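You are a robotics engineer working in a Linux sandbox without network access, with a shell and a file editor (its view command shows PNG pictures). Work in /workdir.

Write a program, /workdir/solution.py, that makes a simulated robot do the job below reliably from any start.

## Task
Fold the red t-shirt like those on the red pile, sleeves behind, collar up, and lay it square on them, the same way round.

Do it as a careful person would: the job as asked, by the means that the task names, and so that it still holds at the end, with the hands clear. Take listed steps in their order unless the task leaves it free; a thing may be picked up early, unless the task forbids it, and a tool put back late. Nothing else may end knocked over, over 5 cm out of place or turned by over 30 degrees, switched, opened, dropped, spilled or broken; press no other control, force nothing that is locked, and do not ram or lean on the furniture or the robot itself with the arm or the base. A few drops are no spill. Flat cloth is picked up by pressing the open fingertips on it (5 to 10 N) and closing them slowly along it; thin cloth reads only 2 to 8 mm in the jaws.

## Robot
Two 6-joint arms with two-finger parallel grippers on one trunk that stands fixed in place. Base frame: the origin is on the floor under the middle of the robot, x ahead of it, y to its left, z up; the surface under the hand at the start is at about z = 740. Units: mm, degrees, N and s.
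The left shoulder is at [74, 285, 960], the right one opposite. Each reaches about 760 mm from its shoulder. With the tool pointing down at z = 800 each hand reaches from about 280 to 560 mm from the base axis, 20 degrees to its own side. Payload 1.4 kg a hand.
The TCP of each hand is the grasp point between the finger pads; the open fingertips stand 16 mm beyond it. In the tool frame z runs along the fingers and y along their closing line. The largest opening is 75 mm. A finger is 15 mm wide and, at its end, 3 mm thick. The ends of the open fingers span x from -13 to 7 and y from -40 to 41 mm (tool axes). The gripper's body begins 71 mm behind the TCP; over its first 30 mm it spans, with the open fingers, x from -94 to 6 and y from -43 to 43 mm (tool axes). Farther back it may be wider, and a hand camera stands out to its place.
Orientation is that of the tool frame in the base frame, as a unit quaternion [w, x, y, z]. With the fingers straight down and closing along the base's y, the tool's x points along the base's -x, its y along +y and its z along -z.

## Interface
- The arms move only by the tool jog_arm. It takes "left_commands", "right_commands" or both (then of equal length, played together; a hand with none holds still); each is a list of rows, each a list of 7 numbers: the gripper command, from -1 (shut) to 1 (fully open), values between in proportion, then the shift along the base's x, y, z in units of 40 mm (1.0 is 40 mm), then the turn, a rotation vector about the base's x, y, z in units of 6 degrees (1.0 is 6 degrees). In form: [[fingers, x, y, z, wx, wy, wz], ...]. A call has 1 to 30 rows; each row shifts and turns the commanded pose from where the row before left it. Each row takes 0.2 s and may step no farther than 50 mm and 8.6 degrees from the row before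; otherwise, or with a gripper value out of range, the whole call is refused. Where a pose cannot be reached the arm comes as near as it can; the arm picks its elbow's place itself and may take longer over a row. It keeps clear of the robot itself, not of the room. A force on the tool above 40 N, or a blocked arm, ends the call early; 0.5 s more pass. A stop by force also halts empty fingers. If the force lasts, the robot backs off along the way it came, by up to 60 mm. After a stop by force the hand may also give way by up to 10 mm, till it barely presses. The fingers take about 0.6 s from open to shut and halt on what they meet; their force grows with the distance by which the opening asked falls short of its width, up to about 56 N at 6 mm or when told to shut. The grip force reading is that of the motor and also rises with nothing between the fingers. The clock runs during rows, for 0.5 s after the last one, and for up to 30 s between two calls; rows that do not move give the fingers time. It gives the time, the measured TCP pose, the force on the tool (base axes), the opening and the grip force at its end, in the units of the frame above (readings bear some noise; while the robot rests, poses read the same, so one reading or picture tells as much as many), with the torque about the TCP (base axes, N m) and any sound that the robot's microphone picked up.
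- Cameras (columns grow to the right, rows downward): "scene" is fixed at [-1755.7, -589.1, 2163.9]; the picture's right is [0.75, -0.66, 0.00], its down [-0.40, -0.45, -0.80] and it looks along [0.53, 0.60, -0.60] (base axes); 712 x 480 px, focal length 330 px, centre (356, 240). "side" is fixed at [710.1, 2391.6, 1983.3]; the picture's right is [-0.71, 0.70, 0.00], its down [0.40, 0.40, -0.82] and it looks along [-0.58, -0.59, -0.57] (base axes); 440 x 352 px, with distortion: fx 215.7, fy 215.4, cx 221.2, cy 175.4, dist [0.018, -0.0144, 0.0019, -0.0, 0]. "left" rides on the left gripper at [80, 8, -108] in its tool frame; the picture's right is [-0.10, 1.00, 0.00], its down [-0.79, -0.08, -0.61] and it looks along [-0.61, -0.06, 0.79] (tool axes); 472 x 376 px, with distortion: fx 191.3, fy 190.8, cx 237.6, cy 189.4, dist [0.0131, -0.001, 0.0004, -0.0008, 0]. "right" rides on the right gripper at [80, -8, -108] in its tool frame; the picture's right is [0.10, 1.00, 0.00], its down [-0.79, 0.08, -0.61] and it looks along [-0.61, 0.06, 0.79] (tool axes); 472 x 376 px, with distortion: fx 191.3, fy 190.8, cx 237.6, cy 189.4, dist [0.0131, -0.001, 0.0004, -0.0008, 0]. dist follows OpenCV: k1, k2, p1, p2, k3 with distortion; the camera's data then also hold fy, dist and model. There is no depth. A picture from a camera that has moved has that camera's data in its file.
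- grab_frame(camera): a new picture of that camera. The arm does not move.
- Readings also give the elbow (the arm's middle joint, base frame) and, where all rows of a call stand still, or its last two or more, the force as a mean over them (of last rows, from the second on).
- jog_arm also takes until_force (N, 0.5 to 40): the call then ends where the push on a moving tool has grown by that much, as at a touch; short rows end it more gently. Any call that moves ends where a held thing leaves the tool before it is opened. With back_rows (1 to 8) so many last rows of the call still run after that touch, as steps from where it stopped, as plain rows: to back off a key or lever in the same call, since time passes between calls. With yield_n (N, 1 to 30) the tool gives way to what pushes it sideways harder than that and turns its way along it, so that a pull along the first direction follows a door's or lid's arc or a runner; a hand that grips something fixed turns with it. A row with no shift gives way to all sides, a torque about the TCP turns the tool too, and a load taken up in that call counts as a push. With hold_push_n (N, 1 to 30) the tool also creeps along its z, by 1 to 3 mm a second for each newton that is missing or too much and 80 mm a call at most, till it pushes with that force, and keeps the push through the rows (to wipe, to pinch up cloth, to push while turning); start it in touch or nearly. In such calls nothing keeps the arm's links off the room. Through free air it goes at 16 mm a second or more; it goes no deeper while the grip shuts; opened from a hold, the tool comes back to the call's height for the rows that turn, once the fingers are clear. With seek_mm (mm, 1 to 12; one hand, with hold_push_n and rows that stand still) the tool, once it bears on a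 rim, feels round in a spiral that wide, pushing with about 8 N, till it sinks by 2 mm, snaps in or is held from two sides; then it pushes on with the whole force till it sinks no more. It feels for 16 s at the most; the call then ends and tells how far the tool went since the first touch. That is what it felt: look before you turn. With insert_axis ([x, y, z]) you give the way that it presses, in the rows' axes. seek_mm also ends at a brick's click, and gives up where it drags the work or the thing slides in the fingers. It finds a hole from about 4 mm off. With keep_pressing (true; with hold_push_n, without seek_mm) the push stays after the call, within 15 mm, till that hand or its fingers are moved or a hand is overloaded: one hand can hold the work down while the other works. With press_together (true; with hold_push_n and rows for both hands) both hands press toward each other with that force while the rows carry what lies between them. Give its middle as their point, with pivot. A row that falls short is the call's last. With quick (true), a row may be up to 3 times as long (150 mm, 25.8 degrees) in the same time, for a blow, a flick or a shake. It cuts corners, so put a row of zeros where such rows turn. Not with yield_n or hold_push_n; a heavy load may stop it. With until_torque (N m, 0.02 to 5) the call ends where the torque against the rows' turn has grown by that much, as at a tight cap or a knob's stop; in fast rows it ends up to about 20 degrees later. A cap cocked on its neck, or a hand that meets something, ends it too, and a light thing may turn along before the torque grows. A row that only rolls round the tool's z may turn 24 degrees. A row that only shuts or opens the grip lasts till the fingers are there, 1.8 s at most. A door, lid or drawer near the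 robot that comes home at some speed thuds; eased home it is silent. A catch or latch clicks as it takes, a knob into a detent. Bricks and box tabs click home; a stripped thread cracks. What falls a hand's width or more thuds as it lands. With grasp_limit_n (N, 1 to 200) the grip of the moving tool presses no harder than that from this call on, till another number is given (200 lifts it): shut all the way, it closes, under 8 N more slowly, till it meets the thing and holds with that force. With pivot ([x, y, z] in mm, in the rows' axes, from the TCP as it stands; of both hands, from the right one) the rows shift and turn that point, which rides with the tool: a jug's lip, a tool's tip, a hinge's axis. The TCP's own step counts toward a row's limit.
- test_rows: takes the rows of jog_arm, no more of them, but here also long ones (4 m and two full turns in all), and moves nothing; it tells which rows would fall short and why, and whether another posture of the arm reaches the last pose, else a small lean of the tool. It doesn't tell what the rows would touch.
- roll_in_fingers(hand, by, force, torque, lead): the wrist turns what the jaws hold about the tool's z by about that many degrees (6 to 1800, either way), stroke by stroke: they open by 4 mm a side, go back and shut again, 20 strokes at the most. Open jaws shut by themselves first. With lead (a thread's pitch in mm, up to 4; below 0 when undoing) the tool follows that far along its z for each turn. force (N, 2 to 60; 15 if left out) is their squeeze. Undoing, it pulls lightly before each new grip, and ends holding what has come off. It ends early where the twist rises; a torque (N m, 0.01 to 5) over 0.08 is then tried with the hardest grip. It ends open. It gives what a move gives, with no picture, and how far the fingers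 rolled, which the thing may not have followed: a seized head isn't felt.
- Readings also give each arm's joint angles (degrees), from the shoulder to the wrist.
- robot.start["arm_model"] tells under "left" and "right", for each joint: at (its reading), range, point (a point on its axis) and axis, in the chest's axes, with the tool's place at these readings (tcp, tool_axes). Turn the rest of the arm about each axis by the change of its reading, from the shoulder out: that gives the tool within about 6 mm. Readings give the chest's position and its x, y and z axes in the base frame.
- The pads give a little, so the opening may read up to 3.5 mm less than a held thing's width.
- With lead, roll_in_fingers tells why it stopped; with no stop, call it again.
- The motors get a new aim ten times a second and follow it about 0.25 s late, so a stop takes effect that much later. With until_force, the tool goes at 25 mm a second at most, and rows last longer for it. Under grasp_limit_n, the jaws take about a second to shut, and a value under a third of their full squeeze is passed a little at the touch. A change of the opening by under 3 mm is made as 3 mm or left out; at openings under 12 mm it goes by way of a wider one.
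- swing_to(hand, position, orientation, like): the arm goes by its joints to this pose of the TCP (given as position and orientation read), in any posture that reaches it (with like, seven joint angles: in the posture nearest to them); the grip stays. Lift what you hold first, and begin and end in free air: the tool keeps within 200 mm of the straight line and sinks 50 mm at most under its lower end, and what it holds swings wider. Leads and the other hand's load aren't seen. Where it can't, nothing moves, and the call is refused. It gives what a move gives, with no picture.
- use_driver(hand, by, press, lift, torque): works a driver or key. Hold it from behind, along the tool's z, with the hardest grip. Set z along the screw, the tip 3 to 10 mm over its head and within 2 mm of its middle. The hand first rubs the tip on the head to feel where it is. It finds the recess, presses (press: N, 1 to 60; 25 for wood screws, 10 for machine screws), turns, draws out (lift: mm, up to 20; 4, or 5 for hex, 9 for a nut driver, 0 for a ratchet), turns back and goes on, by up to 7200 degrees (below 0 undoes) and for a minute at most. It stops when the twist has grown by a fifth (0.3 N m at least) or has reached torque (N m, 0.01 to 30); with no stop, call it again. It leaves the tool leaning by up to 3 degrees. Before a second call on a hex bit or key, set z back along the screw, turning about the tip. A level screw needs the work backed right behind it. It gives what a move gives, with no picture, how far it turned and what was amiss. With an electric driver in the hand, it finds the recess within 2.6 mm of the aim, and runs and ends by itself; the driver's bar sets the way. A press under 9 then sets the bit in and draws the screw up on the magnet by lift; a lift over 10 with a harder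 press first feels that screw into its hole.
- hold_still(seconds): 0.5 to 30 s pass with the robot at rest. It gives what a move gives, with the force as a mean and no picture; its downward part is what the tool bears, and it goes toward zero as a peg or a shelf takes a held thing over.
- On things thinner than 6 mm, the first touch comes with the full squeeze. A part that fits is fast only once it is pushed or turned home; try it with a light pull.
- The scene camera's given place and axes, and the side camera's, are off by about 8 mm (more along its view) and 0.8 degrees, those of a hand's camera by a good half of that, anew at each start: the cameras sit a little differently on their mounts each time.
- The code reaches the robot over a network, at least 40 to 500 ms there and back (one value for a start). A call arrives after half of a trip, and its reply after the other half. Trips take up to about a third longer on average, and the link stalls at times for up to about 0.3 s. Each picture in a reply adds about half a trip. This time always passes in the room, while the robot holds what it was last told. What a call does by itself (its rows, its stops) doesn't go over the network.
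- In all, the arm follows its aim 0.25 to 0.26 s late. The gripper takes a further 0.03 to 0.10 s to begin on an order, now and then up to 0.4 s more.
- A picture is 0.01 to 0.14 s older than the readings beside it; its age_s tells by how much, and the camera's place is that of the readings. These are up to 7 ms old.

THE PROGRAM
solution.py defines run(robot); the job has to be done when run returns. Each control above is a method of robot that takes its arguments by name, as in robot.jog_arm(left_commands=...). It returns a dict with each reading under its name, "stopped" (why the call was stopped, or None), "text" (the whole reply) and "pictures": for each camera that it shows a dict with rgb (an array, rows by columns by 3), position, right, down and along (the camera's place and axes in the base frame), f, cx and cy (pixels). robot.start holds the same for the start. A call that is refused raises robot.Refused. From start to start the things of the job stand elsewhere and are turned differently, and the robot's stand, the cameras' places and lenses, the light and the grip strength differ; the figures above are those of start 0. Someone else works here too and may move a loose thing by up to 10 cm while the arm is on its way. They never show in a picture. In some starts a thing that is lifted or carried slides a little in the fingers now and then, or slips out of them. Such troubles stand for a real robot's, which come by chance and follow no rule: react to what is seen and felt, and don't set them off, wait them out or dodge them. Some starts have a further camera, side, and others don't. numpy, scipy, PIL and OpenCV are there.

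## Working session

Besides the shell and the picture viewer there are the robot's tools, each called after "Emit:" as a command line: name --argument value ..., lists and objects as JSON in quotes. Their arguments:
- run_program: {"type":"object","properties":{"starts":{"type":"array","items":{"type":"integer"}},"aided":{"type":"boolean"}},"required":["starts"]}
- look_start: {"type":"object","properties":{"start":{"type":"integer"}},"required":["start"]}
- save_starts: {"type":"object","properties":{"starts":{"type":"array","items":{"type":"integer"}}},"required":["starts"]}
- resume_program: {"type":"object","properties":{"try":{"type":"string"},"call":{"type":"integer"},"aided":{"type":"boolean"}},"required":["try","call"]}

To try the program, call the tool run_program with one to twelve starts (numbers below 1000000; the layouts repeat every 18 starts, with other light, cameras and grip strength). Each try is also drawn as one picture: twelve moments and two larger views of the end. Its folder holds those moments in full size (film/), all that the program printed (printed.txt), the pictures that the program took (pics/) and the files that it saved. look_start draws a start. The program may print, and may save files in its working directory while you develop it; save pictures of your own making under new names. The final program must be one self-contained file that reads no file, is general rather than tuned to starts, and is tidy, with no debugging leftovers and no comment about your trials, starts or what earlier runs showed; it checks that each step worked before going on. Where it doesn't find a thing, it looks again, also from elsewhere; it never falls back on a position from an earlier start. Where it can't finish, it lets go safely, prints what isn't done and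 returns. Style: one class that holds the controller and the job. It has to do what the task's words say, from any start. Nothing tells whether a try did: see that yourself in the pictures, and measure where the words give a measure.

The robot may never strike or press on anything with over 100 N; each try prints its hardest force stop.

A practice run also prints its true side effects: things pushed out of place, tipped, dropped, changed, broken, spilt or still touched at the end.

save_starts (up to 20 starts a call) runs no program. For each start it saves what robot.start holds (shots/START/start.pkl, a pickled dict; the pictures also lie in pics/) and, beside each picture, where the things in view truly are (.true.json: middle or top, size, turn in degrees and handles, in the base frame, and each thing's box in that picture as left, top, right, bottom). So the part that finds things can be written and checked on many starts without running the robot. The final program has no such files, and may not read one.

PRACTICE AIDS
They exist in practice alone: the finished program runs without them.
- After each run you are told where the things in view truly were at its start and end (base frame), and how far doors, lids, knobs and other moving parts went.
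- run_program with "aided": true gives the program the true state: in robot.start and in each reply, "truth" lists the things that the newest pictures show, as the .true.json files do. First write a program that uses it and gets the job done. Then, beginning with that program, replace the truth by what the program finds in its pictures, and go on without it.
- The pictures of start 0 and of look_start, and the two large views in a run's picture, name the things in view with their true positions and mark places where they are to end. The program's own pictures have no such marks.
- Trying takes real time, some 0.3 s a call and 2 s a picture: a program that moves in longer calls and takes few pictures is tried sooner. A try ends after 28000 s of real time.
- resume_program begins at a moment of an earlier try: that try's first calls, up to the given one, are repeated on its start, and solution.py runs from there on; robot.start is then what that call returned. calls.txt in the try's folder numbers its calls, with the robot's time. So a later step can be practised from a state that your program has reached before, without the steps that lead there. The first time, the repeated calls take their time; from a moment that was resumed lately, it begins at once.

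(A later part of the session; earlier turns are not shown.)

```bash
cd /workdir; sed -n 790,1110p solution.py; cat src/m2.py; ls runs | tail -8
```

```text
    # ---- spreading the shirt and folding its hem under

    def spread_out(self, heap, y):
        """Hang the shirt up by its hem's corners and lay it face up around this y, the hem toward the robot."""
        found = hem_corners(heap)
        if not found:
            raise RuntimeError("the corners of the hem are not to be seen")
        (tip, hem, seam), (corner, other_hem, other_seam) = found
        yaws = vec(heading_of(seam) + 90, heading_of(other_hem) - 90)
        poses = {"left": self.pinch_pose("left", at_height(tip + 10 * hem + 25 * seam, TABLE), yaws[0])}
        for inward, most_lean in ((11, 36), (25, 39), (35, 42), (45, 45), (52, 48)):
            point = at_height(corner + 22 * other_hem + inward * other_seam, TABLE)
            poses["right"] = self.pinch_pose("right", point, yaws[1], most_lean)
            if poses["right"]:
                break
        self.hover(poses, 38, (heap, TABLE + 4))
        held = self.pinch(poses)

        shear = 71 - inward         # the left hand holds this much farther from the hem than the right one
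        drop, hanging = np.array([-shear * UP, 0 * UP]), (80, 0)
        self.move(self.both(held + [[0, -20, 150], [-40, -40, 150]], yaws + [20, 0]),
                  self.both(bar(vec(430, y, 1050), 350), (60, 10)),
                  self.both(bar(vec(400, y, 1440), 390) + drop, hanging, 90))
        width = self.stretch()
        self.move(*[self.both(bar(vec(x, y, z), width) + drop, hanging, 100, pace=30)
                    for x, z in ((520, 1430), (620, 1405), (670, 1350), (700, 1230 + shear))], {"rows": 2})

        ends, lengths = bar(vec(285, y, TABLE + 15), width) - [[0, 0, 0], [shear, 0, 0]], (430, 430 + shear)
        self.move(*[self.both(ends + np.outer(lengths, [1 - share, 0, (1 - share ** 1.15) ** (1 / 1.15)]), hanging,
                              pace=30 if share < 0.9 else 18) for share in (0.15, 0.35, 0.6, 0.8, 0.93, 1)])
        self.let_go()

    def fold_hem(self, shirt):
        """Lift the shirt by its seams below the print and draw it down on the table, so that the hem trails under."""
        along, left = axes_of(1.3)      # the spread shirt's weave runs a little askew
        middle = at_height(shirt["print"].mean(0), TABLE)
        middle += (print_start(shirt, along) - BELOW_PRINT - middle @ along) * along
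        low, high = extent(shirt, middle, left)
        poses = {hand: self.pinch_pose(hand, middle + offset * left, 90)
                 for hand, offset in zip(HANDS, (high - 16, low + 16))}
        self.hover(poses, 40, (shirt, TABLE + 5))
        held = self.pinch(poses)

        width = max(np.linalg.norm(held[0] - held[1]), 395)
        self.move(self.both(held + 160 * UP, (90, 90)), self.both(bar(vec(540, SHIRT_Y - 40, 1150), width), (80, 90)))
        ends = bar(vec(286, SHIRT_Y, TABLE + 12), self.stretch(), WORK_HEADING)
        stops = [self.both(ends + ahead * axes_of(WORK_HEADING)[0] + height * UP, (80, 90),
                           pace=30 if ahead > 20 else 18) for ahead, height in HEM_PATH]
        self.move(stops[0], {"rows": 4}, *stops[1:])
        self.let_go()

    def smooth_shoulders(self, shirt):
        """Pinch both shoulders of the halved shirt and draw them apart."""
        heading = rectangle(shirt)["heading"]
        points = bar(at_height(shirt["print"].mean(0), TABLE) + 140 * axes_of(heading)[0], 380, heading)
        poses = {hand: self.pinch_pose(hand, point, heading) for hand, point in zip(HANDS, points)}
        self.hover(poses, 50, (shirt, TABLE + 10))
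        self.pinch(poses)
        self.move(self.shifted(poses, 10 * UP, pace=15))
        self.stretch()
        self.let_go()

    # ---- sliding the pile

    def find_pile(self, y, top):
        """Measure the pile near this y. Its left side may touch the shirt, so its print gives its middle line."""
        shape = self.survey(y, top, (-np.inf, y + 200))
        pile = {**rectangle(shape, y + 90), "shape": shape, "top": top}
        if top == PILE_TOP and shows_print(shape):
            left = axes_of(pile["heading"])[1]
            pile["foot"] += (at_height(shape["print"].mean(0), 0) - pile["foot"]) @ left * left
        if abs(pile["foot"][1] - y) > 200 or not 290 < pile["length"] < 450:
            raise RuntimeError("the pile is not to be seen where it should stand")
        self.pile = pile

    def pushing_poses(self, contacts, side):
        """Poses of the right hand against the pile's side at these (point, heading), and the fingers' gap; else None.

        The fingertips lead a little. For a far pile the fingers also lean ahead, and then stand closer together.
        """
        leads, cost, slack = ((5, 2, -1, -4), 4, 0.03) if side > 0 else ((5, 12, 20), 1.5, 0.2)
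        options = [(ahead, lead) for ahead in range(0, 49, 4) for lead in leads]
        for ahead, lead in sorted(options, key=lambda option: option[0] + cost * abs(option[1] - 5)):
            gap, poses = np.clip(8 / np.sin(np.radians(ahead + 0.1)), 14, 64), []
            for point, heading in contacts:
                along, left = axes_of(heading)
                lean = rotation(np.radians(side * lead) * along) @ rotation(-np.radians(ahead) * left)
                axes = lean @ tool_axes(heading - 90 * side)
                lowest = min((axes @ [x, y * (gap / 2 + 3), 0])[2] for x in (-13, 7) for y in (-1, 1))
                poses.append((at_height(point - 7 * axes[:, 0], TABLE - lowest), axes))
            if all(self.reaches("right", *pose, slack) for pose in (poses[1], poses[-2])):
                return poses, gap
        return None

    def push(self, travel, turn, clearance):
        """Slide the pile's middle by the travel (mostly sideways) and turn it; False if the fingers come down on it."""
        along, left = axes_of(self.pile["heading"] + turn / 2)
        side = np.sign(travel @ left)

        def contact(share, distance):
            heading = self.pile["heading"] + share * turn
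            ahead, aside = axes_of(heading)
            return middle_of(self.pile) + share * travel + offset * ahead - side * distance * aside, heading

        for _ in range(8):
            # Pushed off its middle, the pile turns.
            offset = (125 ** 2 * np.radians(turn) * side - 140 * travel @ along) / abs(travel @ left)
            offset = np.clip(offset, -100, 100)
            way = [(0, clearance), (0, 160), (0.08, 132), (0.3, 132), (0.6, 132), (1, 132), (1, 165)]
            found = self.pushing_poses([contact(*place) for place in way], side)
            if found:
                break
            travel = travel + 0.12 * abs(travel @ left) * along
        else:
            raise RuntimeError("the right hand cannot reach the side of the pile")

        (first, *strokes, last), gap = [{"right": pose} for pose in found[0]], found[1]
        self.move(self.shifted(first, 120 * UP, gap=gap), self.shifted(first, 50 * UP), {**first, "pace": 20},
                  {"rows": 1})
        if self.lag("right")[2] > 11:
            self.move(self.shifted(first, 120 * UP))
            return False
        # A far-stretched arm rises as it pushes. Pressed on the table, the fingertips stay at the lowest shirt.
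        press, level = 4 + (side > 0) * 16 * np.hypot(*first["right"][1][:2, 2]), np.inf
        for stroke in strokes:
            self.move(self.shifted(stroke, -press * UP, pace=20))
            height = self.fingertips("right")[0][2]
            level = min(level, height)
            press = min(press + max(0, height - level - 3), 28)
        self.move({**last, "pace": 20}, self.shifted(last, 120 * UP))
        return True

    def move_pile(self, goal):
        """Push the pile, stroke by stroke and with a look after each, to the goal (a foot and a heading)."""
        clearance = 190
        for _ in range(8):
            along, left = axes_of(self.pile["heading"])
            travel = middle_of(goal) - middle_of(self.pile)
            sideways = abs(travel @ left)
            if sideways < 20:
                return
            share = 1 / np.ceil(sideways / 170)
            lengthways = np.clip(1.3 * travel @ along, -sideways / 2, sideways / 2)
            travel = share * (travel @ left * left + lengthways * along)
            turn = np.clip(share * (goal["heading"] - self.pile["heading"]), -sideways / 8, sideways / 8)
            if not self.push(travel, turn, clearance):
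                clearance, travel = clearance + 25, 0 * UP
            self.find_pile(self.pile["foot"][1] + travel[1], self.pile["top"])
        raise RuntimeError("the pile does not go where it is pushed")

    # ---- folding the sides under, onto the pile

    def pinch_side(self, shirt):
        """Take the halved shirt where its right side is to fold; give how far beyond its foot the left hand holds."""
        box = rectangle(shirt)
        along, left = axes_of(box["heading"])
        chest, tips = at_height(shirt["print"].mean(0), TABLE), collar_tips(shirt, along, left)
        heading = box["heading"] if tips is None else heading_of(tips.mean(0) - chest[:2])
        axis, across = axes_of(heading)

        def at_near_edge(aside):
            point = chest - aside * across
            return point - (point - box["foot"]) @ along / (axis @ along) * axis

        aside = np.add(PINCH_ASIDE, np.divide(PINCH_GAP, 2))
        near = at_near_edge(aside[0]) + PINCH_AHEAD[0] * axis
        far = at_near_edge(0) + PINCH_AHEAD[1] * axis - aside[1] * across

        poses = {"right": self.pinch_pose("right", far, heading)}
        self.move({"left": self.view_pose("left", 280, 330, 950)})
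        self.hover(poses, PINCH_GAP[1], (shirt, TABLE + 10))
        held = self.pinch(poses, least=4)[0]    # this thick with the hem, which lies below
        self.move({"right": (held + 12 * UP, tool_axes(heading + 25, 36, 60)), "pace": 10})     # room for the left
        poses = {"left": self.pinch_pose("left", near, heading + 5)}
        self.hover(poses, PINCH_GAP[0])
        return (self.pinch(poses)[0] - at_near_edge(0)) @ axis

    def fold_onto_pile(self, inset):
        """Let the hanging shirt down on the pile, first leftward, then back to the right: each side trails under."""
        heading = self.pile["heading"]
        along, left = axes_of(heading)
        foot = at_height(self.pile["foot"], PILE_TOP + 6) + LAY_AHEAD * along - 2 * left
        yaws = (heading + 5, heading)
        held = np.array([self.fingertips(hand)[0] for hand in HANDS])
        span, pull = np.linalg.norm(held[1] - held[0]), 0

        def line(aside, height, twist, roll=0):
            """The hands' places. The shirt hangs a little toward the robot, and is shorter from the far hand."""
            middle = foot + (inset + 2 + span / 2 + 0.06 * height) * along + aside * left + height * UP
            inward = unit(roll * left - (1 - roll) * UP)
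            return bar(middle, span + pull, heading - twist + 90) + np.outer([0, 5], inward)

        def low(aside, height, twist, roll=0):
            """A stop with the far hand rolled outward by this share, so that its fingers lie along the cloth."""
            near, far = line(aside, height, twist, roll)
            axes = rotation(np.radians(55 * roll) * along) @ tool_axes(heading, 20 - 8 * roll)
            return {"left": self.pose("left", near, yaws[0], 45), "right": (far, axes),
                    "pace": 25 if height > 80 else 15}

        self.move(self.both(held + [0, 20, 150], (heading + 5, heading + 25), (0, 35)),
                  self.both(line(310, 400, 10), (heading + 5, heading + 15)), self.both(line(170, 555, 16), yaws))
        taut = self.stretch()
        inset -= 1.3 * max(0, taut - span + 2)      # a shirt that has crept through the near fingers hangs ahead
        span, pull = taut, 12
        high = [self.both(line(*place), yaws, (lean, 0), pace=25) for place, lean in zip(LOWERING, (0, 0, 0, 45))]
        self.move(high[0], {"rows": 10}, *high[1:], *[low(*place) for place in LEFTWARD], {"rows": 3})
        self.move(*[low(*place, roll=np.clip((145 - place[0]) / 200, 0, 1)) for place in RIGHTWARD])
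        self.let_go(-14 * left, 16)
        self.move({"left": self.view_pose("left", 260, 330, 1000)},
                  {"right": self.view_pose("right", 408, foot[1], 1090, 0, 28)})

    def draw_back(self, pile, distance):
        """Draw the shirt on top back by its near fold, till that is square. The pull also rolls the collar out flat."""
        heading = pile["heading"]
        along, left = axes_of(heading)
        edge, slope = near_fold(self.pile["shape"], pile)
        points = bar(at_height(pile["foot"], PILE_TOP + 10) + max(edge + 4, 36) * along, 205, heading)
        poses = {hand: (point, tool_axes(heading - 90, lean)) for hand, point, lean in zip(HANDS, points, (20, 0))}
        self.hover(poses, 60)
        self.pinch(poses)
        pulls = distance - 10 + slope * vec(70, -70)        # the pinch itself draws the shirt a little way
        goals = {hand: (end, poses[hand][1]) for hand, end in zip(HANDS, points - np.outer(pulls, along) - 5 * left)}
        self.move(self.shifted(poses, 14 * UP, pace=10), self.shifted(goals, 14 * UP, pace=6),
                  self.shifted(goals, 6 * UP, pace=6))
        self.let_go(gap=40)

    # ---- the job

    def find_things(self):
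        """Calibrate, and tell the shirt from the pile that stands to its right; give the shirt."""
        cameras = self.calibrate()
        for y in (None, -150, 150):
            if y is not None:
                cameras += self.look(left=(400, y + 230, 1090, 0, 20), right=(400, y - 230, 1090, 0, 20))
            flat, raised = red_shapes(cameras, TABLE + 4), red_shapes(cameras, PILE_TOP)
            if len(flat) > 1 and raised:
                self.pile = {**rectangle(min(raised, key=middle_y)), "top": PILE_TOP}
                return max(flat, key=middle_y)
        raise RuntimeError("the shirt and the pile are not both to be seen")

    def find_shirt(self, y, height):
        return self.survey(y, height, (self.pile["foot"][1] + 150, np.inf))

    def fold(self, shirt):
        """Take the shirt on from the stage that it is in. The look after each step tells whether it worked."""
        y = max(90, self.pile["foot"][1] + 447 + 340 * max(0, np.sin(np.radians(self.pile["heading"]))))
        shirt = shirt or self.find_shirt(y, TABLE + 5)
        if stage_of(shirt) == "heap":
            self.spread_out(shirt, y)
            shirt = self.find_shirt(y, TABLE + 5)
        if stage_of(shirt) == "spread":
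            self.fold_hem(shirt)
            shirt = self.find_shirt(SHIRT_Y, TABLE + 10)
        if stage_of(shirt) == "halved" and not collar_is_flat(shirt):
            self.smooth_shoulders(shirt)
            shirt = self.find_shirt(SHIRT_Y, TABLE + 10)
        if stage_of(shirt) != "halved":
            raise RuntimeError("the shirt does not lie flat and face up")
        self.find_pile(self.pile["foot"][1], PILE_TOP)
        self.home = self.home or self.pile
        self.move_pile(WORK_PLACE)
        self.fold_onto_pile(self.pinch_side(self.find_shirt(SHIRT_Y, TABLE + 10)))

    def stack_shirt(self):
        shirt = self.find_things()
        for tries_left in (3, 2, 1, 0):
            try:
                self.fold(shirt)
                break
            except self.troubles:
                self.put_down()
                shirt = None
                if not tries_left:
                    raise
        self.square_up({**self.home, "foot": self.pile["foot"], "heading": self.pile["heading"]})

    def square_up(self, pile):
        """Bring the shirt square on the pile, which is given as it was without the shirt, and see that it is."""
        self.find_pile(pile["foot"][1], FULL_PILE_TOP)
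        for _ in range(2):
            distance = lies_ahead(self.pile["shape"], pile) if shows_print(self.pile["shape"]) else 0
            if distance < 12:
                break
            try:
                self.draw_back(pile, min(distance, 50))
            except self.troubles:
                self.put_down()
            self.find_pile(pile["foot"][1], FULL_PILE_TOP)
        fault = stacking_fault(self.pile["shape"], pile)
        if fault:
            raise RuntimeError(fault)

    def return_pile(self):
        for tries_left in (2, 1, 0):
            try:
                if self.home:
                    self.move_pile(self.home)
                return
            except self.troubles:
                self.put_down()
                if not tries_left:
                    raise
                self.find_pile(self.pile["foot"][1], self.pile["top"])

    def work(self):
        for step, goal in ((self.stack_shirt, "the shirt folded neatly on the pile"),
                           (self.return_pile, "the pile back in its place")):
            try:
                step()
            except self.troubles as trouble:
                print(f"Not done: {goal} ({trouble}).")


def run(robot):
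    ShirtFolder(robot).work()
# stages of final-build runs: halved, laid, drawn back, end
from meas import *
def one(r):
    S=surveys(r); last=max(i for i,s in enumerate(S) if s[0]=='left')
    pl=pile_of(S[last-1][1]); al,le=axes_of(pl['heading']); y=pl['foot'][1]-15
    ims=[Pic(S[last][1],748,(200,720),(-60,560),620/400).im]; txt=f"{os.path.basename(r)} pile {pl['foot'][:2]} {pl['heading']:.1f}\n{'pile':>8} {fmt(profile(pl['shape'],pl))}"
    after=[]
    for _,cams in S[last+1:]:
        o=min(red_shapes(cams,800),key=lambda s:abs(middle_y(s)+200))
        if abs(middle_y(o)-middle_y(pl['shape']))>45 or len(after)==3: break
        o2=min(red_shapes(cams,792),key=lambda s:abs(middle_y(s)+200)); o2['cameras']=cams
        after.append(cams); txt+=f"\n{'after':>8} {fmt(profile(o,pl))} ahead {lies_ahead(o2,pl):.0f} fold {near_fold(o2,pl)[0]:.0f} {250*near_fold(o2,pl)[1]:.0f}"
    for cams in (after[0],after[-1]):
        pic=Pic(cams,797,(250,700),(y-200,y+200),1.0); pic.line(pl['shape']['outline'][pl['shape']['outline'][:,1]<y+170][::5],(255,255,255),True); ims.append(pic.im)
    o=min(red_shapes(S[-1][1],792),key=middle_y); c=o['area'].mean(0)
    ims.append(Pic(S[-1][1],797,(c[0]-225,c[0]+225),(c[1]-200,c[1]+200),1.0).im)
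    return np.vstack([i[:,:400] for i in ims]),txt
if __name__=='__main__':
    runs=[r for a in sys.argv[1:] for r in sorted(glob.glob(f'/workdir/runs/{a}*'))]
    out=Pool(2).map(one,runs); print('\n'.join(t for _,t in out))
    h=min(i.shape[0] for i,_ in out); sheet([i[:h] for i,_ in out],min(4,len(runs)),'/workdir/v/a.png',[r[14:] for r in runs])
050_start132
050_start133
050_start134
050_start135
051_start136
051_start137
051_start138
051_start139
```

```bash
cd /workdir/src; python3 m2.py 051; cat ../runs/051_start139/printed.txt; tail -60 ../runs/051_start139/calls.txt | cut -c1-150; nproc
```

```text
051_start136 pile [ 306.  -193.4] -6.6
    pile  216  223  230  237  137  137 | -135 -134 -133 -135 -134 -134 |  327  342  334  344  332 |  115   -0  371
   after  133  143  144  142  140  140 | -135 -132 -132 -135 -139 -143 |  356  349  342  354  335 |  154   -3  287 ahead 24 fold 29 -12
   after  139  146  144  144  144  144 | -135 -133 -132 -131 -137 -138 |  338  347  326  341  319 |  122   -1  284 ahead -5 fold 4 -12
051_start137 pile [ 303.6 -194.6] -5.1
    pile  216  221  227  232  136  136 | -133 -131 -132 -134 -134 -134 |  327  341  333  343  329 |  114    0  366
   after  130  137  138  138  139  137 | -132 -135 -129 -125 -132 -132 |  347  344  343  353  335 |  156    4  274 ahead 27 fold 33 -0
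   after  135  137  135  135  135  135 | -140 -135 -130 -130 -131 -127 |  327  338  321  336  320 |  121    0  277 ahead -5 fold 3 -0
   after  135  137  135  134  134  134 | -140 -137 -132 -131 -131 -127 |  328  338  322  338  320 |  122   -0  277 ahead -3 fold 5 -0
051_start138 pile [ 285.7 -189.7] -4.2
    pile  211  215  219  224  227  134 | -134 -133 -134 -135 -134 -135 |  328  340  334  344  329 |  117    0  362
   after  131  141  143  140  136  133 | -133 -132 -134 -134 -138 -142 |  369  382  344  362  356 |  161    7  285 ahead 33 fold 39 0
   after  132  138  137  133  130  128 | -131 -135 -136 -140 -147 -144 |  350  368  338  350  329 |  121    3  285 ahead -1 fold 10 12
051_start139 pile [ 291.6 -186.5] -4.8
    pile  208  213  218  223  137  136 | -136 -134 -134 -136 -136 -136 |  327  342  335  343  330 |  116   -0  358
   after  133  132  121  124  127  131 | -135 -132 -132 -131 -130 -133 |  343  346  343  348  360 |  170    7  267 ahead 29 fold 22 6
   after  133  133  123  126  131  136 | -140 -137 -136 -134 -133 -133 |  343  359  341  352  338 |  134    6  276 ahead -2 fold -7 22
108 202.9 s jog_arm
109 213.2 s jog_arm
110 215.7 s jog_arm
111 217.9 s jog_arm
112 219.5 s jog_arm
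113 227.8 s jog_arm
114 233.9 s jog_arm
115 234.9 s jog_arm
116 244.8 s jog_arm
117 248.6 s jog_arm
118 254.9 s jog_arm
119 257.7 s jog_arm
120 263.1 s jog_arm
121 264.0 s jog_arm
122 266.1 s jog_arm
123 266.3 s grab_frame
124 268.8 s jog_arm
125 269.0 s grab_frame
126 271.2 s jog_arm
127 271.4 s grab_frame
128 276.3 s jog_arm
129 277.9 s jog_arm
130 287.1 s jog_arm
131 289.7 s jog_arm
132 292.4 s jog_arm
133 295.8 s jog_arm
134 300.1 s jog_arm
135 300.2 s grab_frame
136 302.7 s jog_arm
137 302.9 s grab_frame
138 305.2 s jog_arm
139 305.4 s grab_frame
140 310.7 s jog_arm
141 312.1 s jog_arm
142 313.2 s jog_arm
143 314.4 s jog_arm
144 315.5 s jog_arm
145 316.9 s jog_arm
146 318.7 s jog_arm
147 319.6 s jog_arm
148 323.2 s jog_arm
149 323.4 s grab_frame
150 325.9 s jog_arm
151 326.1 s grab_frame
152 328.4 s jog_arm
153 328.6 s grab_frame
154 334.1 s jog_arm
155 335.3 s jog_arm
156 336.4 s jog_arm
157 337.6 s jog_arm
158 338.8 s jog_arm
159 340.1 s jog_arm
160 341.9 s jog_arm
161 342.8 s jog_arm
162 346.6 s jog_arm
163 346.8 s grab_frame
164 349.1 s jog_arm
165 349.2 s grab_frame
166 351.5 s jog_arm
167 351.7 s grab_frame
2
```

View /workdir/v/a.png

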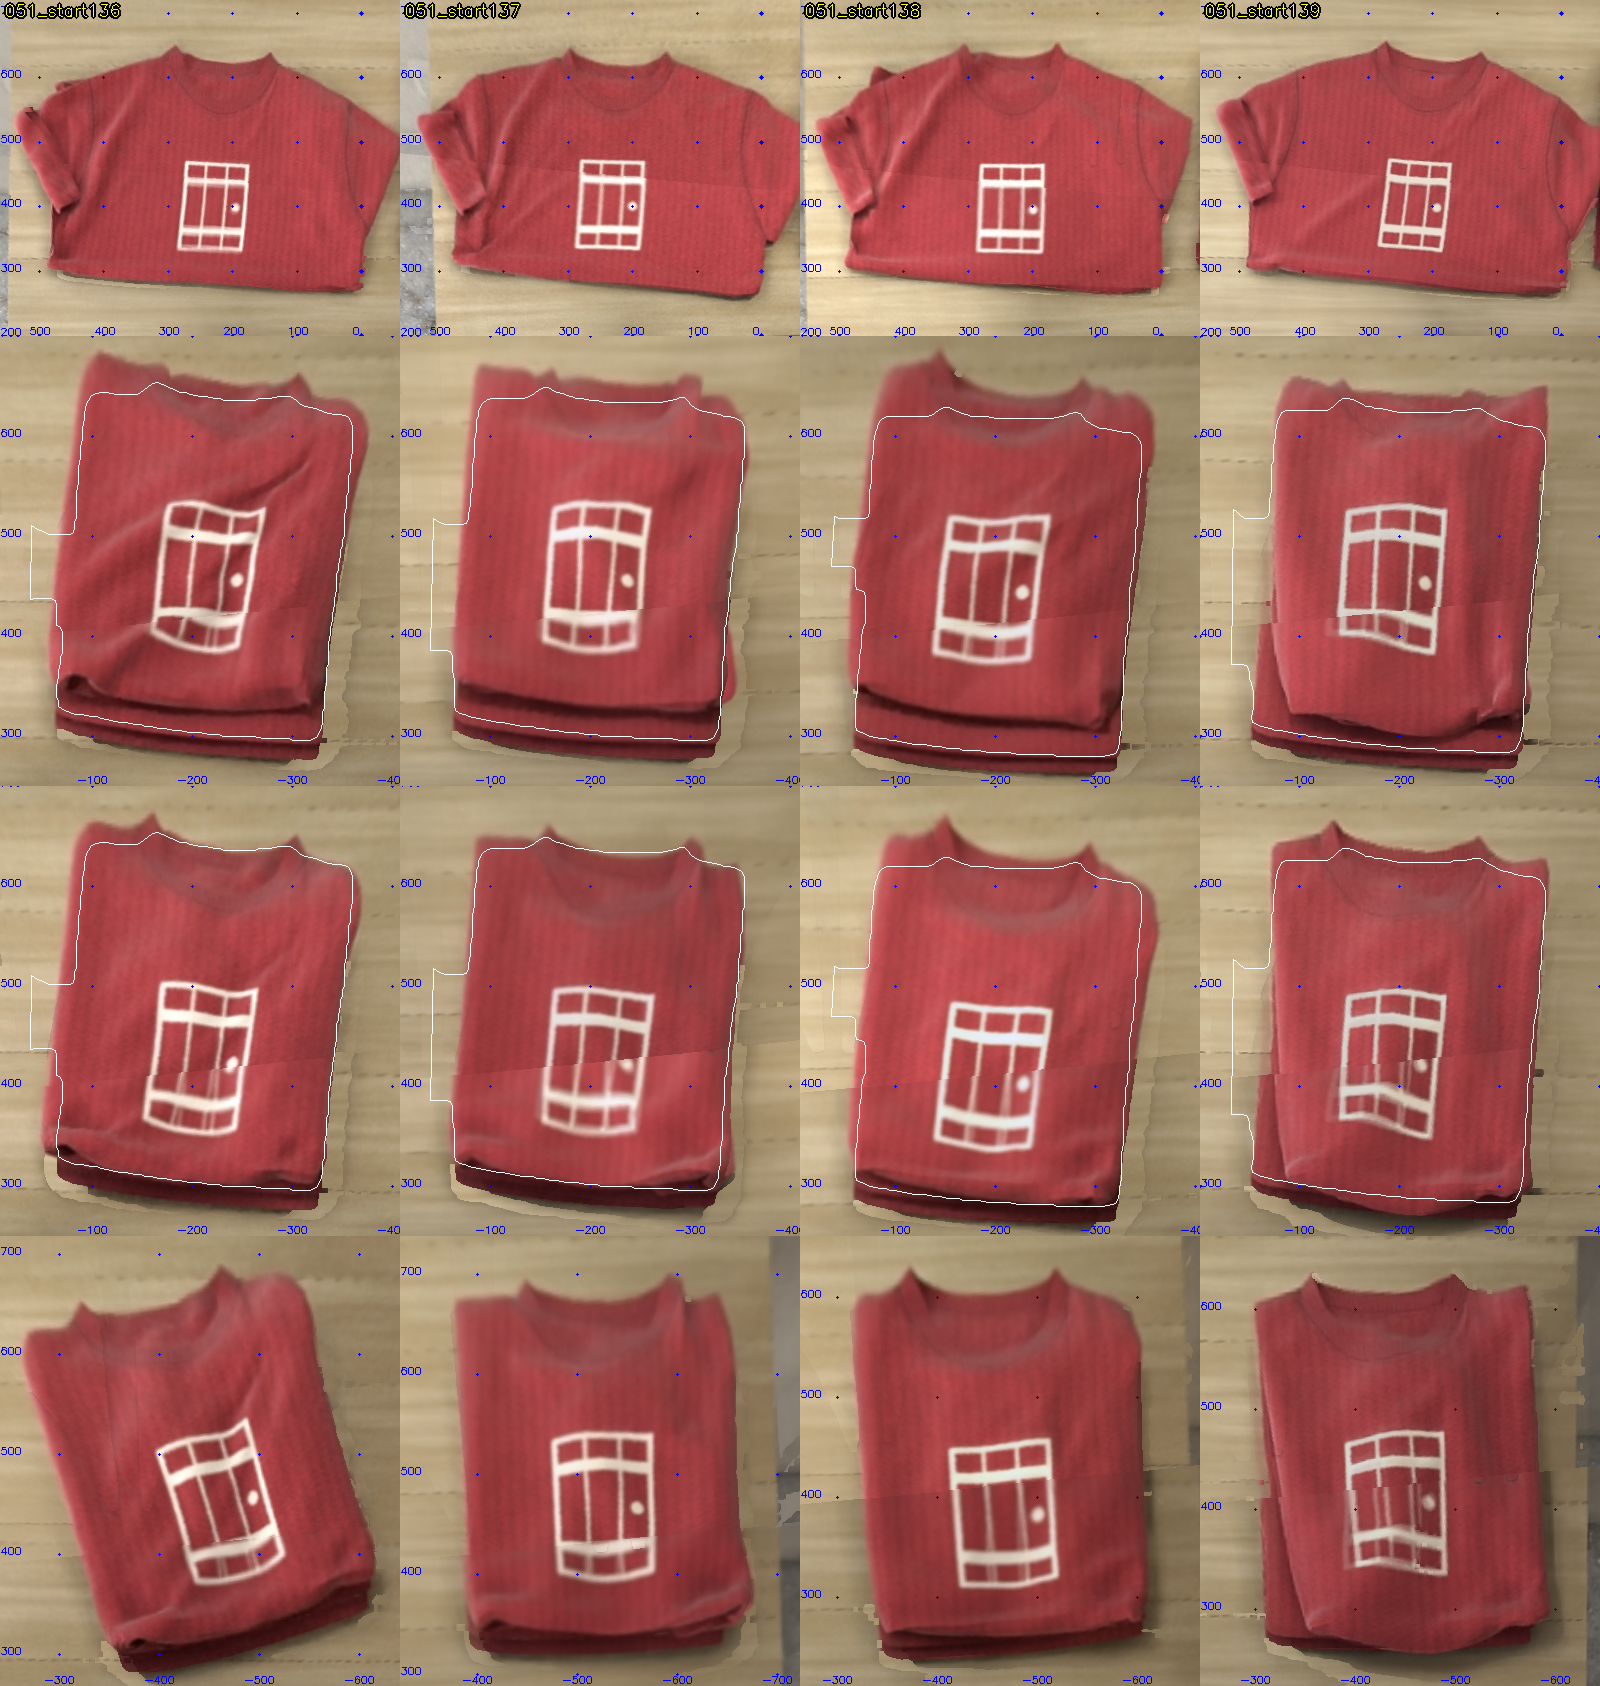

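```bash
cd /workdir/runs; for d in 04[5-9]* 05*; do echo $d $(stat -c '%y' $d | cut -c12-19) $(ls -t --time-style=+%T -l $d/pics | awk 'NR==2{a=$6} {b=$6} END{print b, a}'); done
```

```text
045_start56 00:49:10 00:00:00 00:00:00
046_start120 01:21:42 00:00:00 00:00:00
046_start121 01:22:48 00:00:00 00:00:00
046_start122 01:23:35 00:00:00 00:00:00
046_start123 01:22:08 00:00:00 00:00:00
047_start82 02:04:18 00:00:00 00:00:00
047_start83 02:02:05 00:00:00 00:00:00
047_start84 02:02:01 00:00:00 00:00:00
047_start85 02:01:11 00:00:00 00:00:00
048_start124 02:44:02 00:00:00 00:00:00
048_start125 02:44:43 00:00:00 00:00:00
048_start126 02:47:18 00:00:00 00:00:00
048_start127 02:43:37 00:00:00 00:00:00
049_start128 03:33:09 00:00:00 00:00:00
049_start129 03:31:14 00:00:00 00:00:00
049_start130 03:32:29 00:00:00 00:00:00
049_start131 03:32:24 00:00:00 00:00:00
050_start132 04:17:50 00:00:00 00:00:00
050_start133 04:14:49 00:00:00 00:00:00
050_start134 04:15:24 00:00:00 00:00:00
050_start135 04:14:52 00:00:00 00:00:00
051_start136 04:59:44 00:00:00 00:00:00
051_start137 05:03:07 00:00:00 00:00:00
051_start138 05:00:13 00:00:00 00:00:00
051_start139 04:59:15 00:00:00 00:00:00
```

```bash
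cd /workdir; cat src/raw.py src/meas.py src/x_dev.py | head -190; ls runs/051_start139 runs/051_start139/pics | head -80
```

```text
from dv import *
ims=[];labs=[]
for a in sys.argv[2:]:
    for p in sorted(glob.glob('/workdir/runs/'+a+'.pkl')):
        cams=pickle.load(open(p,'rb'))[0]
        for i,c in enumerate(cams): ims.append(cv2.resize(c['rgb'],None,fx=1.3,fy=1.3,interpolation=cv2.INTER_CUBIC)); labs.append(p.split('runs/')[-1]+f' {i}')
sheet(ims,int(sys.argv[1]),'/workdir/v/a.png',labs)
# recalibrates from a final-build try's pictures and gives its surveys
from dv import *
from multiprocessing import Pool
ST=pickle.load(open('/workdir/shots/0/start.pkl','rb')); ARMS={h:read_arm(ST,h) for h in HANDS}
def frame(c): return np.array([c['right'],c['down'],c['along']],float).T
MOUNT={}
for h in HANDS:
    c=ST['pictures'][h]; R=Rotation.from_quat(np.roll(ST[h+'_orientation'],-1)).as_matrix()
    MOUNT[h]=R.T@(np.array(c['position'])-ST[h+'_position']),R.T@frame(c)
def load(p):
    h=p[:-4].split('_')[-1]; c=json.load(open(p[:-4]+'.json')); c={k:np.array(v) if isinstance(v,list) else v for k,v in c.items()}
    c['rgb']=cv2.imread(p)[...,::-1].copy()
    R=Rotation.from_matrix(frame(c)@MOUNT[h][1].T).as_matrix(); t=c['position']-R@MOUNT[h][0]
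    q=np.radians([-heading_of(t-ARMS[h]['points'][0]),20,90,50,90,0])
    for _ in range(3): q=inverse(ARMS[h],t,R,q)
    return h,c,camera_errors(ARMS[h],q,c)
def cams_of(r):
    f='/tmp/meas/'+os.path.basename(r)+'.pkl'
    if os.path.exists(f): return pickle.load(open(f,'rb'))
    D=[load(p) for p in sorted(glob.glob(r+'/pics/*_[lr]*t.png')) if '/000_' not in p]; N=12
    g={h:white_balance([c for _,c,_ in D[:N][k::2]]) for k,h in enumerate(HANDS)}
    for h,c,_ in D: c['rgb']=c['rgb']*g[h]
    design=np.zeros((N,6,48+6*N))
    for n,(h,c,E) in enumerate(D[:N]):
        o=24*HANDS.index(h); design[n,:,o:o+24]=E; design[n,:,48+6*n:54+6*n]=np.eye(6)
    spread=np.r_[np.tile(np.r_[np.radians([1.2,.7,.7,1.5,1.2,2,.01,.05,.1,.5,.5,.5,.01,.1,.1,.4,.4,.4,.3,.3,.3]),[2.5]*3],2),np.tile(np.r_[np.radians([.15]*3),[1]*3],N)]
    th=fit_errors([x[1] for x in D[:N]],design,spread)
    out=[(h,corrected(c,E@th[24*HANDS.index(h):][:24])) for h,c,E in D],th[:48]
    pickle.dump(out,open(f,'wb')); return out
def surveys(r):
    """list of (hand, three cameras), hovers left out"""
    C=cams_of(r)[0][12:]; S=[]; i=0
    while i+2<len(C):
        if C[i][0]==C[i+1][0]==C[i+2][0] and all(c['position'][2]>1080 for _,c in C[i:i+3]): S.append((C[i][0],[c for _,c in C[i:i+3]])); i+=3
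        else: i+=1
    return S
def stages(r):
    S=surveys(r); last=max(i for i,s in enumerate(S) if s[0]=='left')
    return dict(spread=S[0][1],T1=S[1][1],home=S[2][1],pile=S[last-1][1],halved=S[last][1],laid=S[last+1][1],end=S[-1][1])
def pile_of(cams,top=PILE_TOP,y=-180):
    sh=min(red_shapes(cams,top,(-np.inf,y+200)),key=lambda s:abs(middle_y(s)-y))
    p={**rectangle(sh,y+90),'shape':sh}
    if top==PILE_TOP and shows_print(sh):
        le=axes_of(p['heading'])[1]; p['foot']+=(at_height(sh['print'].mean(0),0)-p['foot'])@le*le
    return p
def profile(o,pl):
    ax=np.array(axes_of(pl['heading']))[:,:2].T; u,v=((o['outline']-pl['foot'][:2])@ax).T
    L=[v[(abs(u-a)<8)&(v>0)].max() if ((abs(u-a)<8)&(v>0)).any() else 0 for a in (25,80,140,200,260,300)]
    R=[v[(abs(u-a)<8)&(v<0)].min() if ((abs(u-a)<8)&(v<0)).any() else 0 for a in (25,80,140,200,260,300)]
    F=[u[abs(v-a)<12].max() for a in (115,70,0,-70,-115)]
    pr=(o['print']-pl['foot'][:2])@ax
    return np.r_[L,R,F,pr.mean(0),max(L)-min(R)]
fmt=lambda r:' '.join(f'{x:4.0f}'+(' |' if i in(5,11,16) else '') for i,x in enumerate(r))
def one(r):
    s=stages(r); pl=pile_of(s['pile']); o=min(red_shapes(s['laid'],800),key=lambda s:abs(middle_y(s)+200))
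    al,le=axes_of(pl['heading']); y=pl['foot'][1]-15
    pic=Pic(s['laid'],797,(220,700),(y-210,y+210),1.0); pic.line(pl['shape']['outline'][pl['shape']['outline'][:,1]<y+170][::5],(255,255,255),True)
    ims=[Pic(s['spread'],744,(150,940),(-160,540),700/420).im,Pic(s['halved'],748,(200,720),(-60,560),620/420).im,pic.im]
    return np.vstack(ims),f"{os.path.basename(r)} {fmt(profile(o,pl))}\n{'pile':>12} {fmt(profile(pl['shape'],pl))} {pl['foot'][:2]} {pl['heading']:.1f}"
if __name__=='__main__':
    runs=[r for a in sys.argv[1:] for r in sorted(glob.glob(f'/workdir/runs/{a}*'))]
    out=Pool(4).map(one,runs); print('\n'.join(t for _,t in out))
    w=min(i.shape[1] for i,_ in out); sheet([i for i,_ in out],min(4,len(runs)),'/workdir/v/a.png',[r[14:] for r in runs])


import os, pickle, time, builtins, traceback
np.set_printoptions(precision=1, suppress=True, linewidth=200, legacy='1.25')
REAL = os.getcwd().startswith('/workdir/runs')
START = int(os.getcwd().split('start')[-1].split('_')[0]) if REAL else int(os.environ.get('S', 0))
def print(*a):
    a = [({k: np.round(v, 1) for k, v in x.items()} if isinstance(x, dict) else round(x, 1) if isinstance(x, float) else x) for x in a]
    if REAL:
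        with open('log.txt', 'a') as f: builtins.print(*a, file=f)
    else: builtins.print(*a)
def I(v): return str([int(round(x)) for x in v]).replace(',', '')
class Spy:
    def __init__(s, r): s.r = r; s.n = 0; s.start = r.start; s.truth = {}
    def __getattr__(s, name):
        if name == 'Refused': return s.r.Refused
        def call(**kw):
            s.n += 1; out = getattr(s.r, name)(**kw)
            for t in out.get('truth', []): s.truth[(t['name'][0], t['centre'][2] > 760 and 'size' in t and 'neck' not in t)] = t
            return out
        return call


def print_lines(shape, heading):
    """The heading, near the given one, at which the print's straight lines stand out most sharply."""
    def sharpness(angle):
        across = shape["print"] @ axes_of(angle)[1][:2]
        counts = ndimage.gaussian_filter1d(np.bincount((across - across.min()).astype(int) + 5).astype(float), 2)
        return (counts ** 2).sum()

    return max(heading + np.arange(-25, 25.1, 0.5), key=sharpness)

def rel(T):
    p=T.get(('f',True)); t=T.get(('r',False))
    if not p or not t: return ''
    al,le=axes_of(p['yaw']+90); f=lambda q:I([(np.array(q)-p['centre'])@al,(np.array(q)-p['centre'])@le])
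    cs=sorted(t['corners'],key=lambda c:np.arctan2((np.array(c)-p['centre'])@le,(np.array(c)-p['centre'])@al))
    return 'REL '+' '.join(n+f(c) for n,c in zip(('NR','FR','FL','NL'),cs))+' neck '+f(t['neck'])+' own '+' '.join(f(c) for c in t['own_corners'])
class Dev(ShirtFolder):
    def __init__(s, robot):
        super().__init__(Spy(robot)); s.t0 = time.time(); s.views = []
    @property
    def T(s): return s.robot.truth.get(('r', False))
    def jog(s, rows):
        super().jog(rows); L = s.state
        extra = [l[:90] for l in L['text'].split('\n') if l and not l.startswith(('time', 'left_', 'right_', 'chest')) and 'joints allow' not in l]
        if REAL and (s.holding or extra or L['stopped'] or min(s.gaps.values()) == 0 or s.fingertips('right')[0][2] < 775):
            print(f"#{s.robot.n} {time.time() - s.t0:.0f}s t{L['time']}", *[f"{h[0]}{I(s.fingertips(h)[0])} e{I(s.lag(h))} w{L[h + '_gripper_width']}" for h in rows[0]], *extra)
    def mark(s, tag):
        print('==', tag, s.robot.n)
        if REAL and s.T:
            s.robot.grab_frame(camera='scene')
            if tag == 'reverse':
                s.views = []; s.picture('left'); pickle.dump((s.views, 786, None, dict(s.robot.truth)), open(f'mark{s.robot.n:03d}.pkl', 'wb'))
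            print('   truth', I(s.T['neck']), *[I(c) for c in s.T['own_corners']])
            if tag.startswith('down'): print('   LAY', tag, rel(s.robot.truth), 'top', s.T['top_z'])
    def stretch(s):
        out = super().stretch(); s.mark('hang'); return out
    def put_down(s):
        print('!! MISHAP', traceback.format_exc()); super().put_down()
    def survey(s, y, height, *a):
        s.views = []; out = super().survey(y, height, *a)
        if not REAL: return out
        pickle.dump((s.views, height, out, dict(s.robot.truth)), open(f'view{s.robot.n:03d}.pkl', 'wb'))
        print(f'   view{s.robot.n:03d}', stage_of(out), rectangle(out), *[(I(t['neck']) + ' '.join(I(c) for c in t['own_corners']) + f" open {t['lies_open']} top {t['top_z']}") if 'neck' in t else (I(t['centre']), t['yaw'] + 90) for t in s.robot.truth.values()])
        if height > 780: print('  ', rel(s.robot.truth))
        return out
    def picture(s, hand):
        c = super().picture(hand); s.views.append(c); return c
    def calibrate(s):
        c = super().calibrate(); pickle.dump((c, 744, None, dict(s.robot.truth)), open('view000.pkl', 'wb'))
        print('   cal', *[np.r_[np.degrees(e[:6]), e[21:]] for e in s.errors.values()]); return c
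    def hover(s, poses, *a):
        s.views = []
        try: super().hover(poses, *a)
        finally:
            if REAL and s.views: pickle.dump((s.views, 744, poses, dict(s.robot.truth)), open(f'hover{s.robot.n:03d}.pkl', 'wb'))
    def pinch(s, poses, *a, **k):
        print('   pinch at', *[I(p) + I([heading_of(-R[:, 0]), np.degrees(np.arccos(-R[2, 2]))]) for p, R in poses.values()])
        return super().pinch(poses, *a, **k)
    def push(s, travel, turn, clearance):
        print('   push', middle_of(s.pile), travel, turn, clearance); return super().push(travel, turn, clearance)
    def pushing_poses(s, *a):
        out = super().pushing_poses(*a)
        if out: R = out[0][1][1]; print('   tool z', R[:, 2] * 100, 'gap', out[1], 'from', out[0][0][0], 'reach', ''.join(str(int(s.reaches('right', *p))) for p in out[0]))
        return out
    def spread_out(s, *a): super().spread_out(*a); s.save('spread')
    def fold_hem(s, *a): super().fold_hem(*a); s.save('T1')
    def pinch_side(s, shirt):
        s.save('pushed', shirt=shirt); box = rectangle(shirt); tips = collar_tips(shirt, *axes_of(box['heading']))
        print('   collar', tips, 'axis', None if tips is None else heading_of(tips.mean(0) - shirt['print'].mean(0)), 'weft', print_lines(shirt, 90) - 90, 'warp', print_lines(shirt, 0))
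        return super().pinch_side(shirt)
    def fold_onto_pile(s, inset): super().fold_onto_pile(inset); s.save('laid')
    def save(s, tag, **kw):
        print('== saved', tag, s.robot.n)
        if REAL: pickle.dump(dict(kw, errors=s.errors, arms=s.arms, n=s.robot.n, home=s.home, pile=s.pile), open(f'state_{tag}.pkl', 'wb'))
RUN = int(os.getcwd().split('runs/')[-1][:3]) if REAL else int(os.environ.get('R', 0))
def run(robot):
    st = pickle.load(open(f'/workdir/runs/{RESUME}_start{START}/state_pushed.pkl', 'rb')) if RESUME and REAL else None
    if st and 'arm_model' not in robot.start:
        robot.start['arm_model'] = pickle.load(open(f'/workdir/shots/{START % 18}/start.pkl', 'rb'))['arm_model']
    d = Dev(robot); configure(d)
    try:
        if st:
            d.errors, d.arms, d.robot.n = st['errors'], st['arms'], st['n']; d.start_from_readings(); d.gaps = {h: 8 for h in HANDS}
            d.robot.grab_frame(camera='scene'); d.home, d.pile = st['home'], st['pile']
            d.fold_onto_pile(d.pinch_side(st['shirt'])); d.find_pile(d.pile['foot'][1], PILE_TOP + 16)
        elif TEST: TEST(d)
        else: d.work()
    except Exception: print(traceback.format_exc())
runs/051_start139:
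calls.txt
film
film.png
pics
printed.txt
solution.py

runs/051_start139/pics:
000_left.json
000_left.png
000_right.json
000_right.png
000_scene.json
000_scene.png
000_side.json
000_side.png
002_left.json
002_left.png
003_right.json
003_right.png
005_left.json
005_left.png
006_right.json
006_right.png
009_left.json
009_left.png
010_right.json
010_right.png
012_left.json
012_left.png
013_right.json
013_right.png
016_left.json
016_left.png
017_right.json
017_right.png
019_left.json
019_left.png
020_right.json
020_right.png
024_left.json
024_left.png
025_right.json
025_right.png
047_left.json
047_left.png
050_left.json
050_left.png
052_left.json
052_left.png
055_left.json
055_left.png
056_right.json
056_right.png
073_left.json
073_left.png
075_left.json
075_left.png
078_left.json
078_left.png
082_right.json
082_right.png
084_right.json
084_right.png
086_right.json
086_right.png
098_right.json
098_right.png
100_right.json
100_right.png
103_right.json
103_right.png
115_right.json
115_right.png
117_right.json
117_right.png
119_right.json
119_right.png
122_left.json
```

```bash
cd /workdir/runs; ls 047_start82; for d in 047_start8*; do echo == $d; grep -n "pinch at" $d/log.txt | tail -1; n=$(grep -n "pinch at" $d/log.txt | tail -1 | cut -d: -f1); sed -n "$n,$((n+8))p" $d/log.txt | cut -c1-220; done
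```

```text
calls.txt
film
film.png
hover021.pkl
hover044.pkl
hover105.pkl
log.txt
pics
printed.txt
solution.py
state_T1.pkl
state_laid.pkl
state_pushed.pkl
state_spread.pkl
view000.pkl
view041.pkl
view059.pkl
view066.pkl
view080.pkl
view094.pkl
view101.pkl
view126.pkl
view140.pkl
== 047_start82
71:   pinch at [346 -92 786][-95 20] [328 -297 786][-95 0]
   pinch at [346 -92 786][-95 20] [328 -297 786][-95 0]
#129 1543s t328.6 l[361 -105 788] e[15 -12 15] w7.5 r[343 -297 780] e[14 0 8] w2.0
== down pinched 129
   truth [658 -199 781] [601 -181 781] [593 -318 802] [582 -184 784] [516 -239 780]
   LAY down pinched REL NR[-137 -136] FR[183 -124] FL[175 137] NL[-144 140] neck [177 17] own [119 31] [121 -106] [100 27] [38 -32] top 824.0
#131 1586s t332.4 l[330 -94 796] e[6 -3 3] w7.5 r[308 -294 795] e[3 1 3] w2.0
== down drawn 131
   truth [640 -187 781] [573 -170 781] [565 -308 802] [554 -175 784] [487 -236 780]
   LAY down drawn REL NR[-170 -130] FR[157 -117] FL[136 152] NL[-179 145] neck [158 28] own [90 40] [92 -98] [72 34] [9 -31] top 832.0
== 047_start83
84:   pinch at [354 -99 786][-96 20] [333 -303 786][-96 0]
   pinch at [354 -99 786][-96 20] [333 -303 786][-96 0]
#147 1425s t286.7 l[370 -106 791] e[16 -8 21] w3.0 r[356 -302 786] e[22 -1 13] w6.1
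== down pinched 147
   truth [652 -255 782] [628 -227 781] [594 -293 794] [559 -235 803] [556 -287 780]
   LAY down pinched REL NR[-135 -134] FR[191 -113] FL[188 144] NL[-139 132] neck [172 3] own [145 27] [120 -43] [77 10] [82 -42] top 820.0
#149 1456s t289.3 l[338 -99 796] e[7 -2 4] w3.0 r[316 -297 795] e[5 3 3] w3.0
== down drawn 149
   truth [647 -259 781] [600 -220 781] [561 -292 792] [527 -232 803] [529 -281 780]
   LAY down drawn REL NR[-172 -132] FR[153 -132] FL[158 144] NL[-170 136] neck [168 -2] own [116 30] [87 -46] [45 8] [54 -40] top 817.0
== 047_start84
75:   pinch at [333 -89 786][-94 20] [319 -293 786][-94 0]
   pinch at [333 -89 786][-94 20] [319 -293 786][-94 0]
#133 1405s t286.1 l[347 -97 794] e[14 -8 23] w6.4 r[341 -295 784] e[21 -2 13] w3.2
== down pinched 133
   truth [671 -214 762] [610 -200 790] [586 -281 785] [538 -180 797] [546 -260 780]
   LAY down pinched REL NR[-128 -139] FR[176 -123] FL[193 144] NL[-146 130] neck [195 11] own [133 20] [116 -63] [59 33] [74 -46] top 815.0
#135 1446s t289.3 l[317 -93 799] e[7 -6 7] w2.9 r[302 -290 797] e[7 1 5] w3.2
== down drawn 135
   truth [653 -209 781] [583 -196 791] [561 -277 786] [511 -175 795] [523 -257 780]
   LAY down drawn REL NR[-161 -136] FR[148 -131] FL[165 146] NL[-166 134] neck [176 14] own [106 21] [91 -61] [32 36] [51 -45] top 824.0
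== 047_start85
77:   pinch at [337 -90 786][-94 20] [321 -294 786][-94 0]
   pinch at [337 -90 786][-94 20] [321 -294 786][-94 0]
#135 1380s t256.1 l[356 -98 788] e[18 -8 16] w7.0 r[338 -294 781] e[16 1 10] w2.4
== down pinched 135
   truth [664 -203 768] [600 -219 785] [604 -259 783] [549 -174 792] [575 -235 780]
   LAY down pinched REL NR[-139 -128] FR[154 -137] FL[189 143] NL[-138 132] neck [192 7] own [129 -12] [135 -52] [76 30] [105 -30] top 817.0
#137 1408s t258.8 l[322 -90 794] e[8 -2 2] w6.8 r[305 -290 794] e[6 3 2] w2.4
== down drawn 137
   truth [638 -198 781] [570 -213 786] [574 -257 781] [517 -168 792] [547 -229 780]
   LAY down drawn REL NR[-172 -122] FR[131 -127] FL[158 146] NL[-170 138] neck [166 11] own [99 -8] [105 -52] [43 34] [76 -25] top 819.0
```

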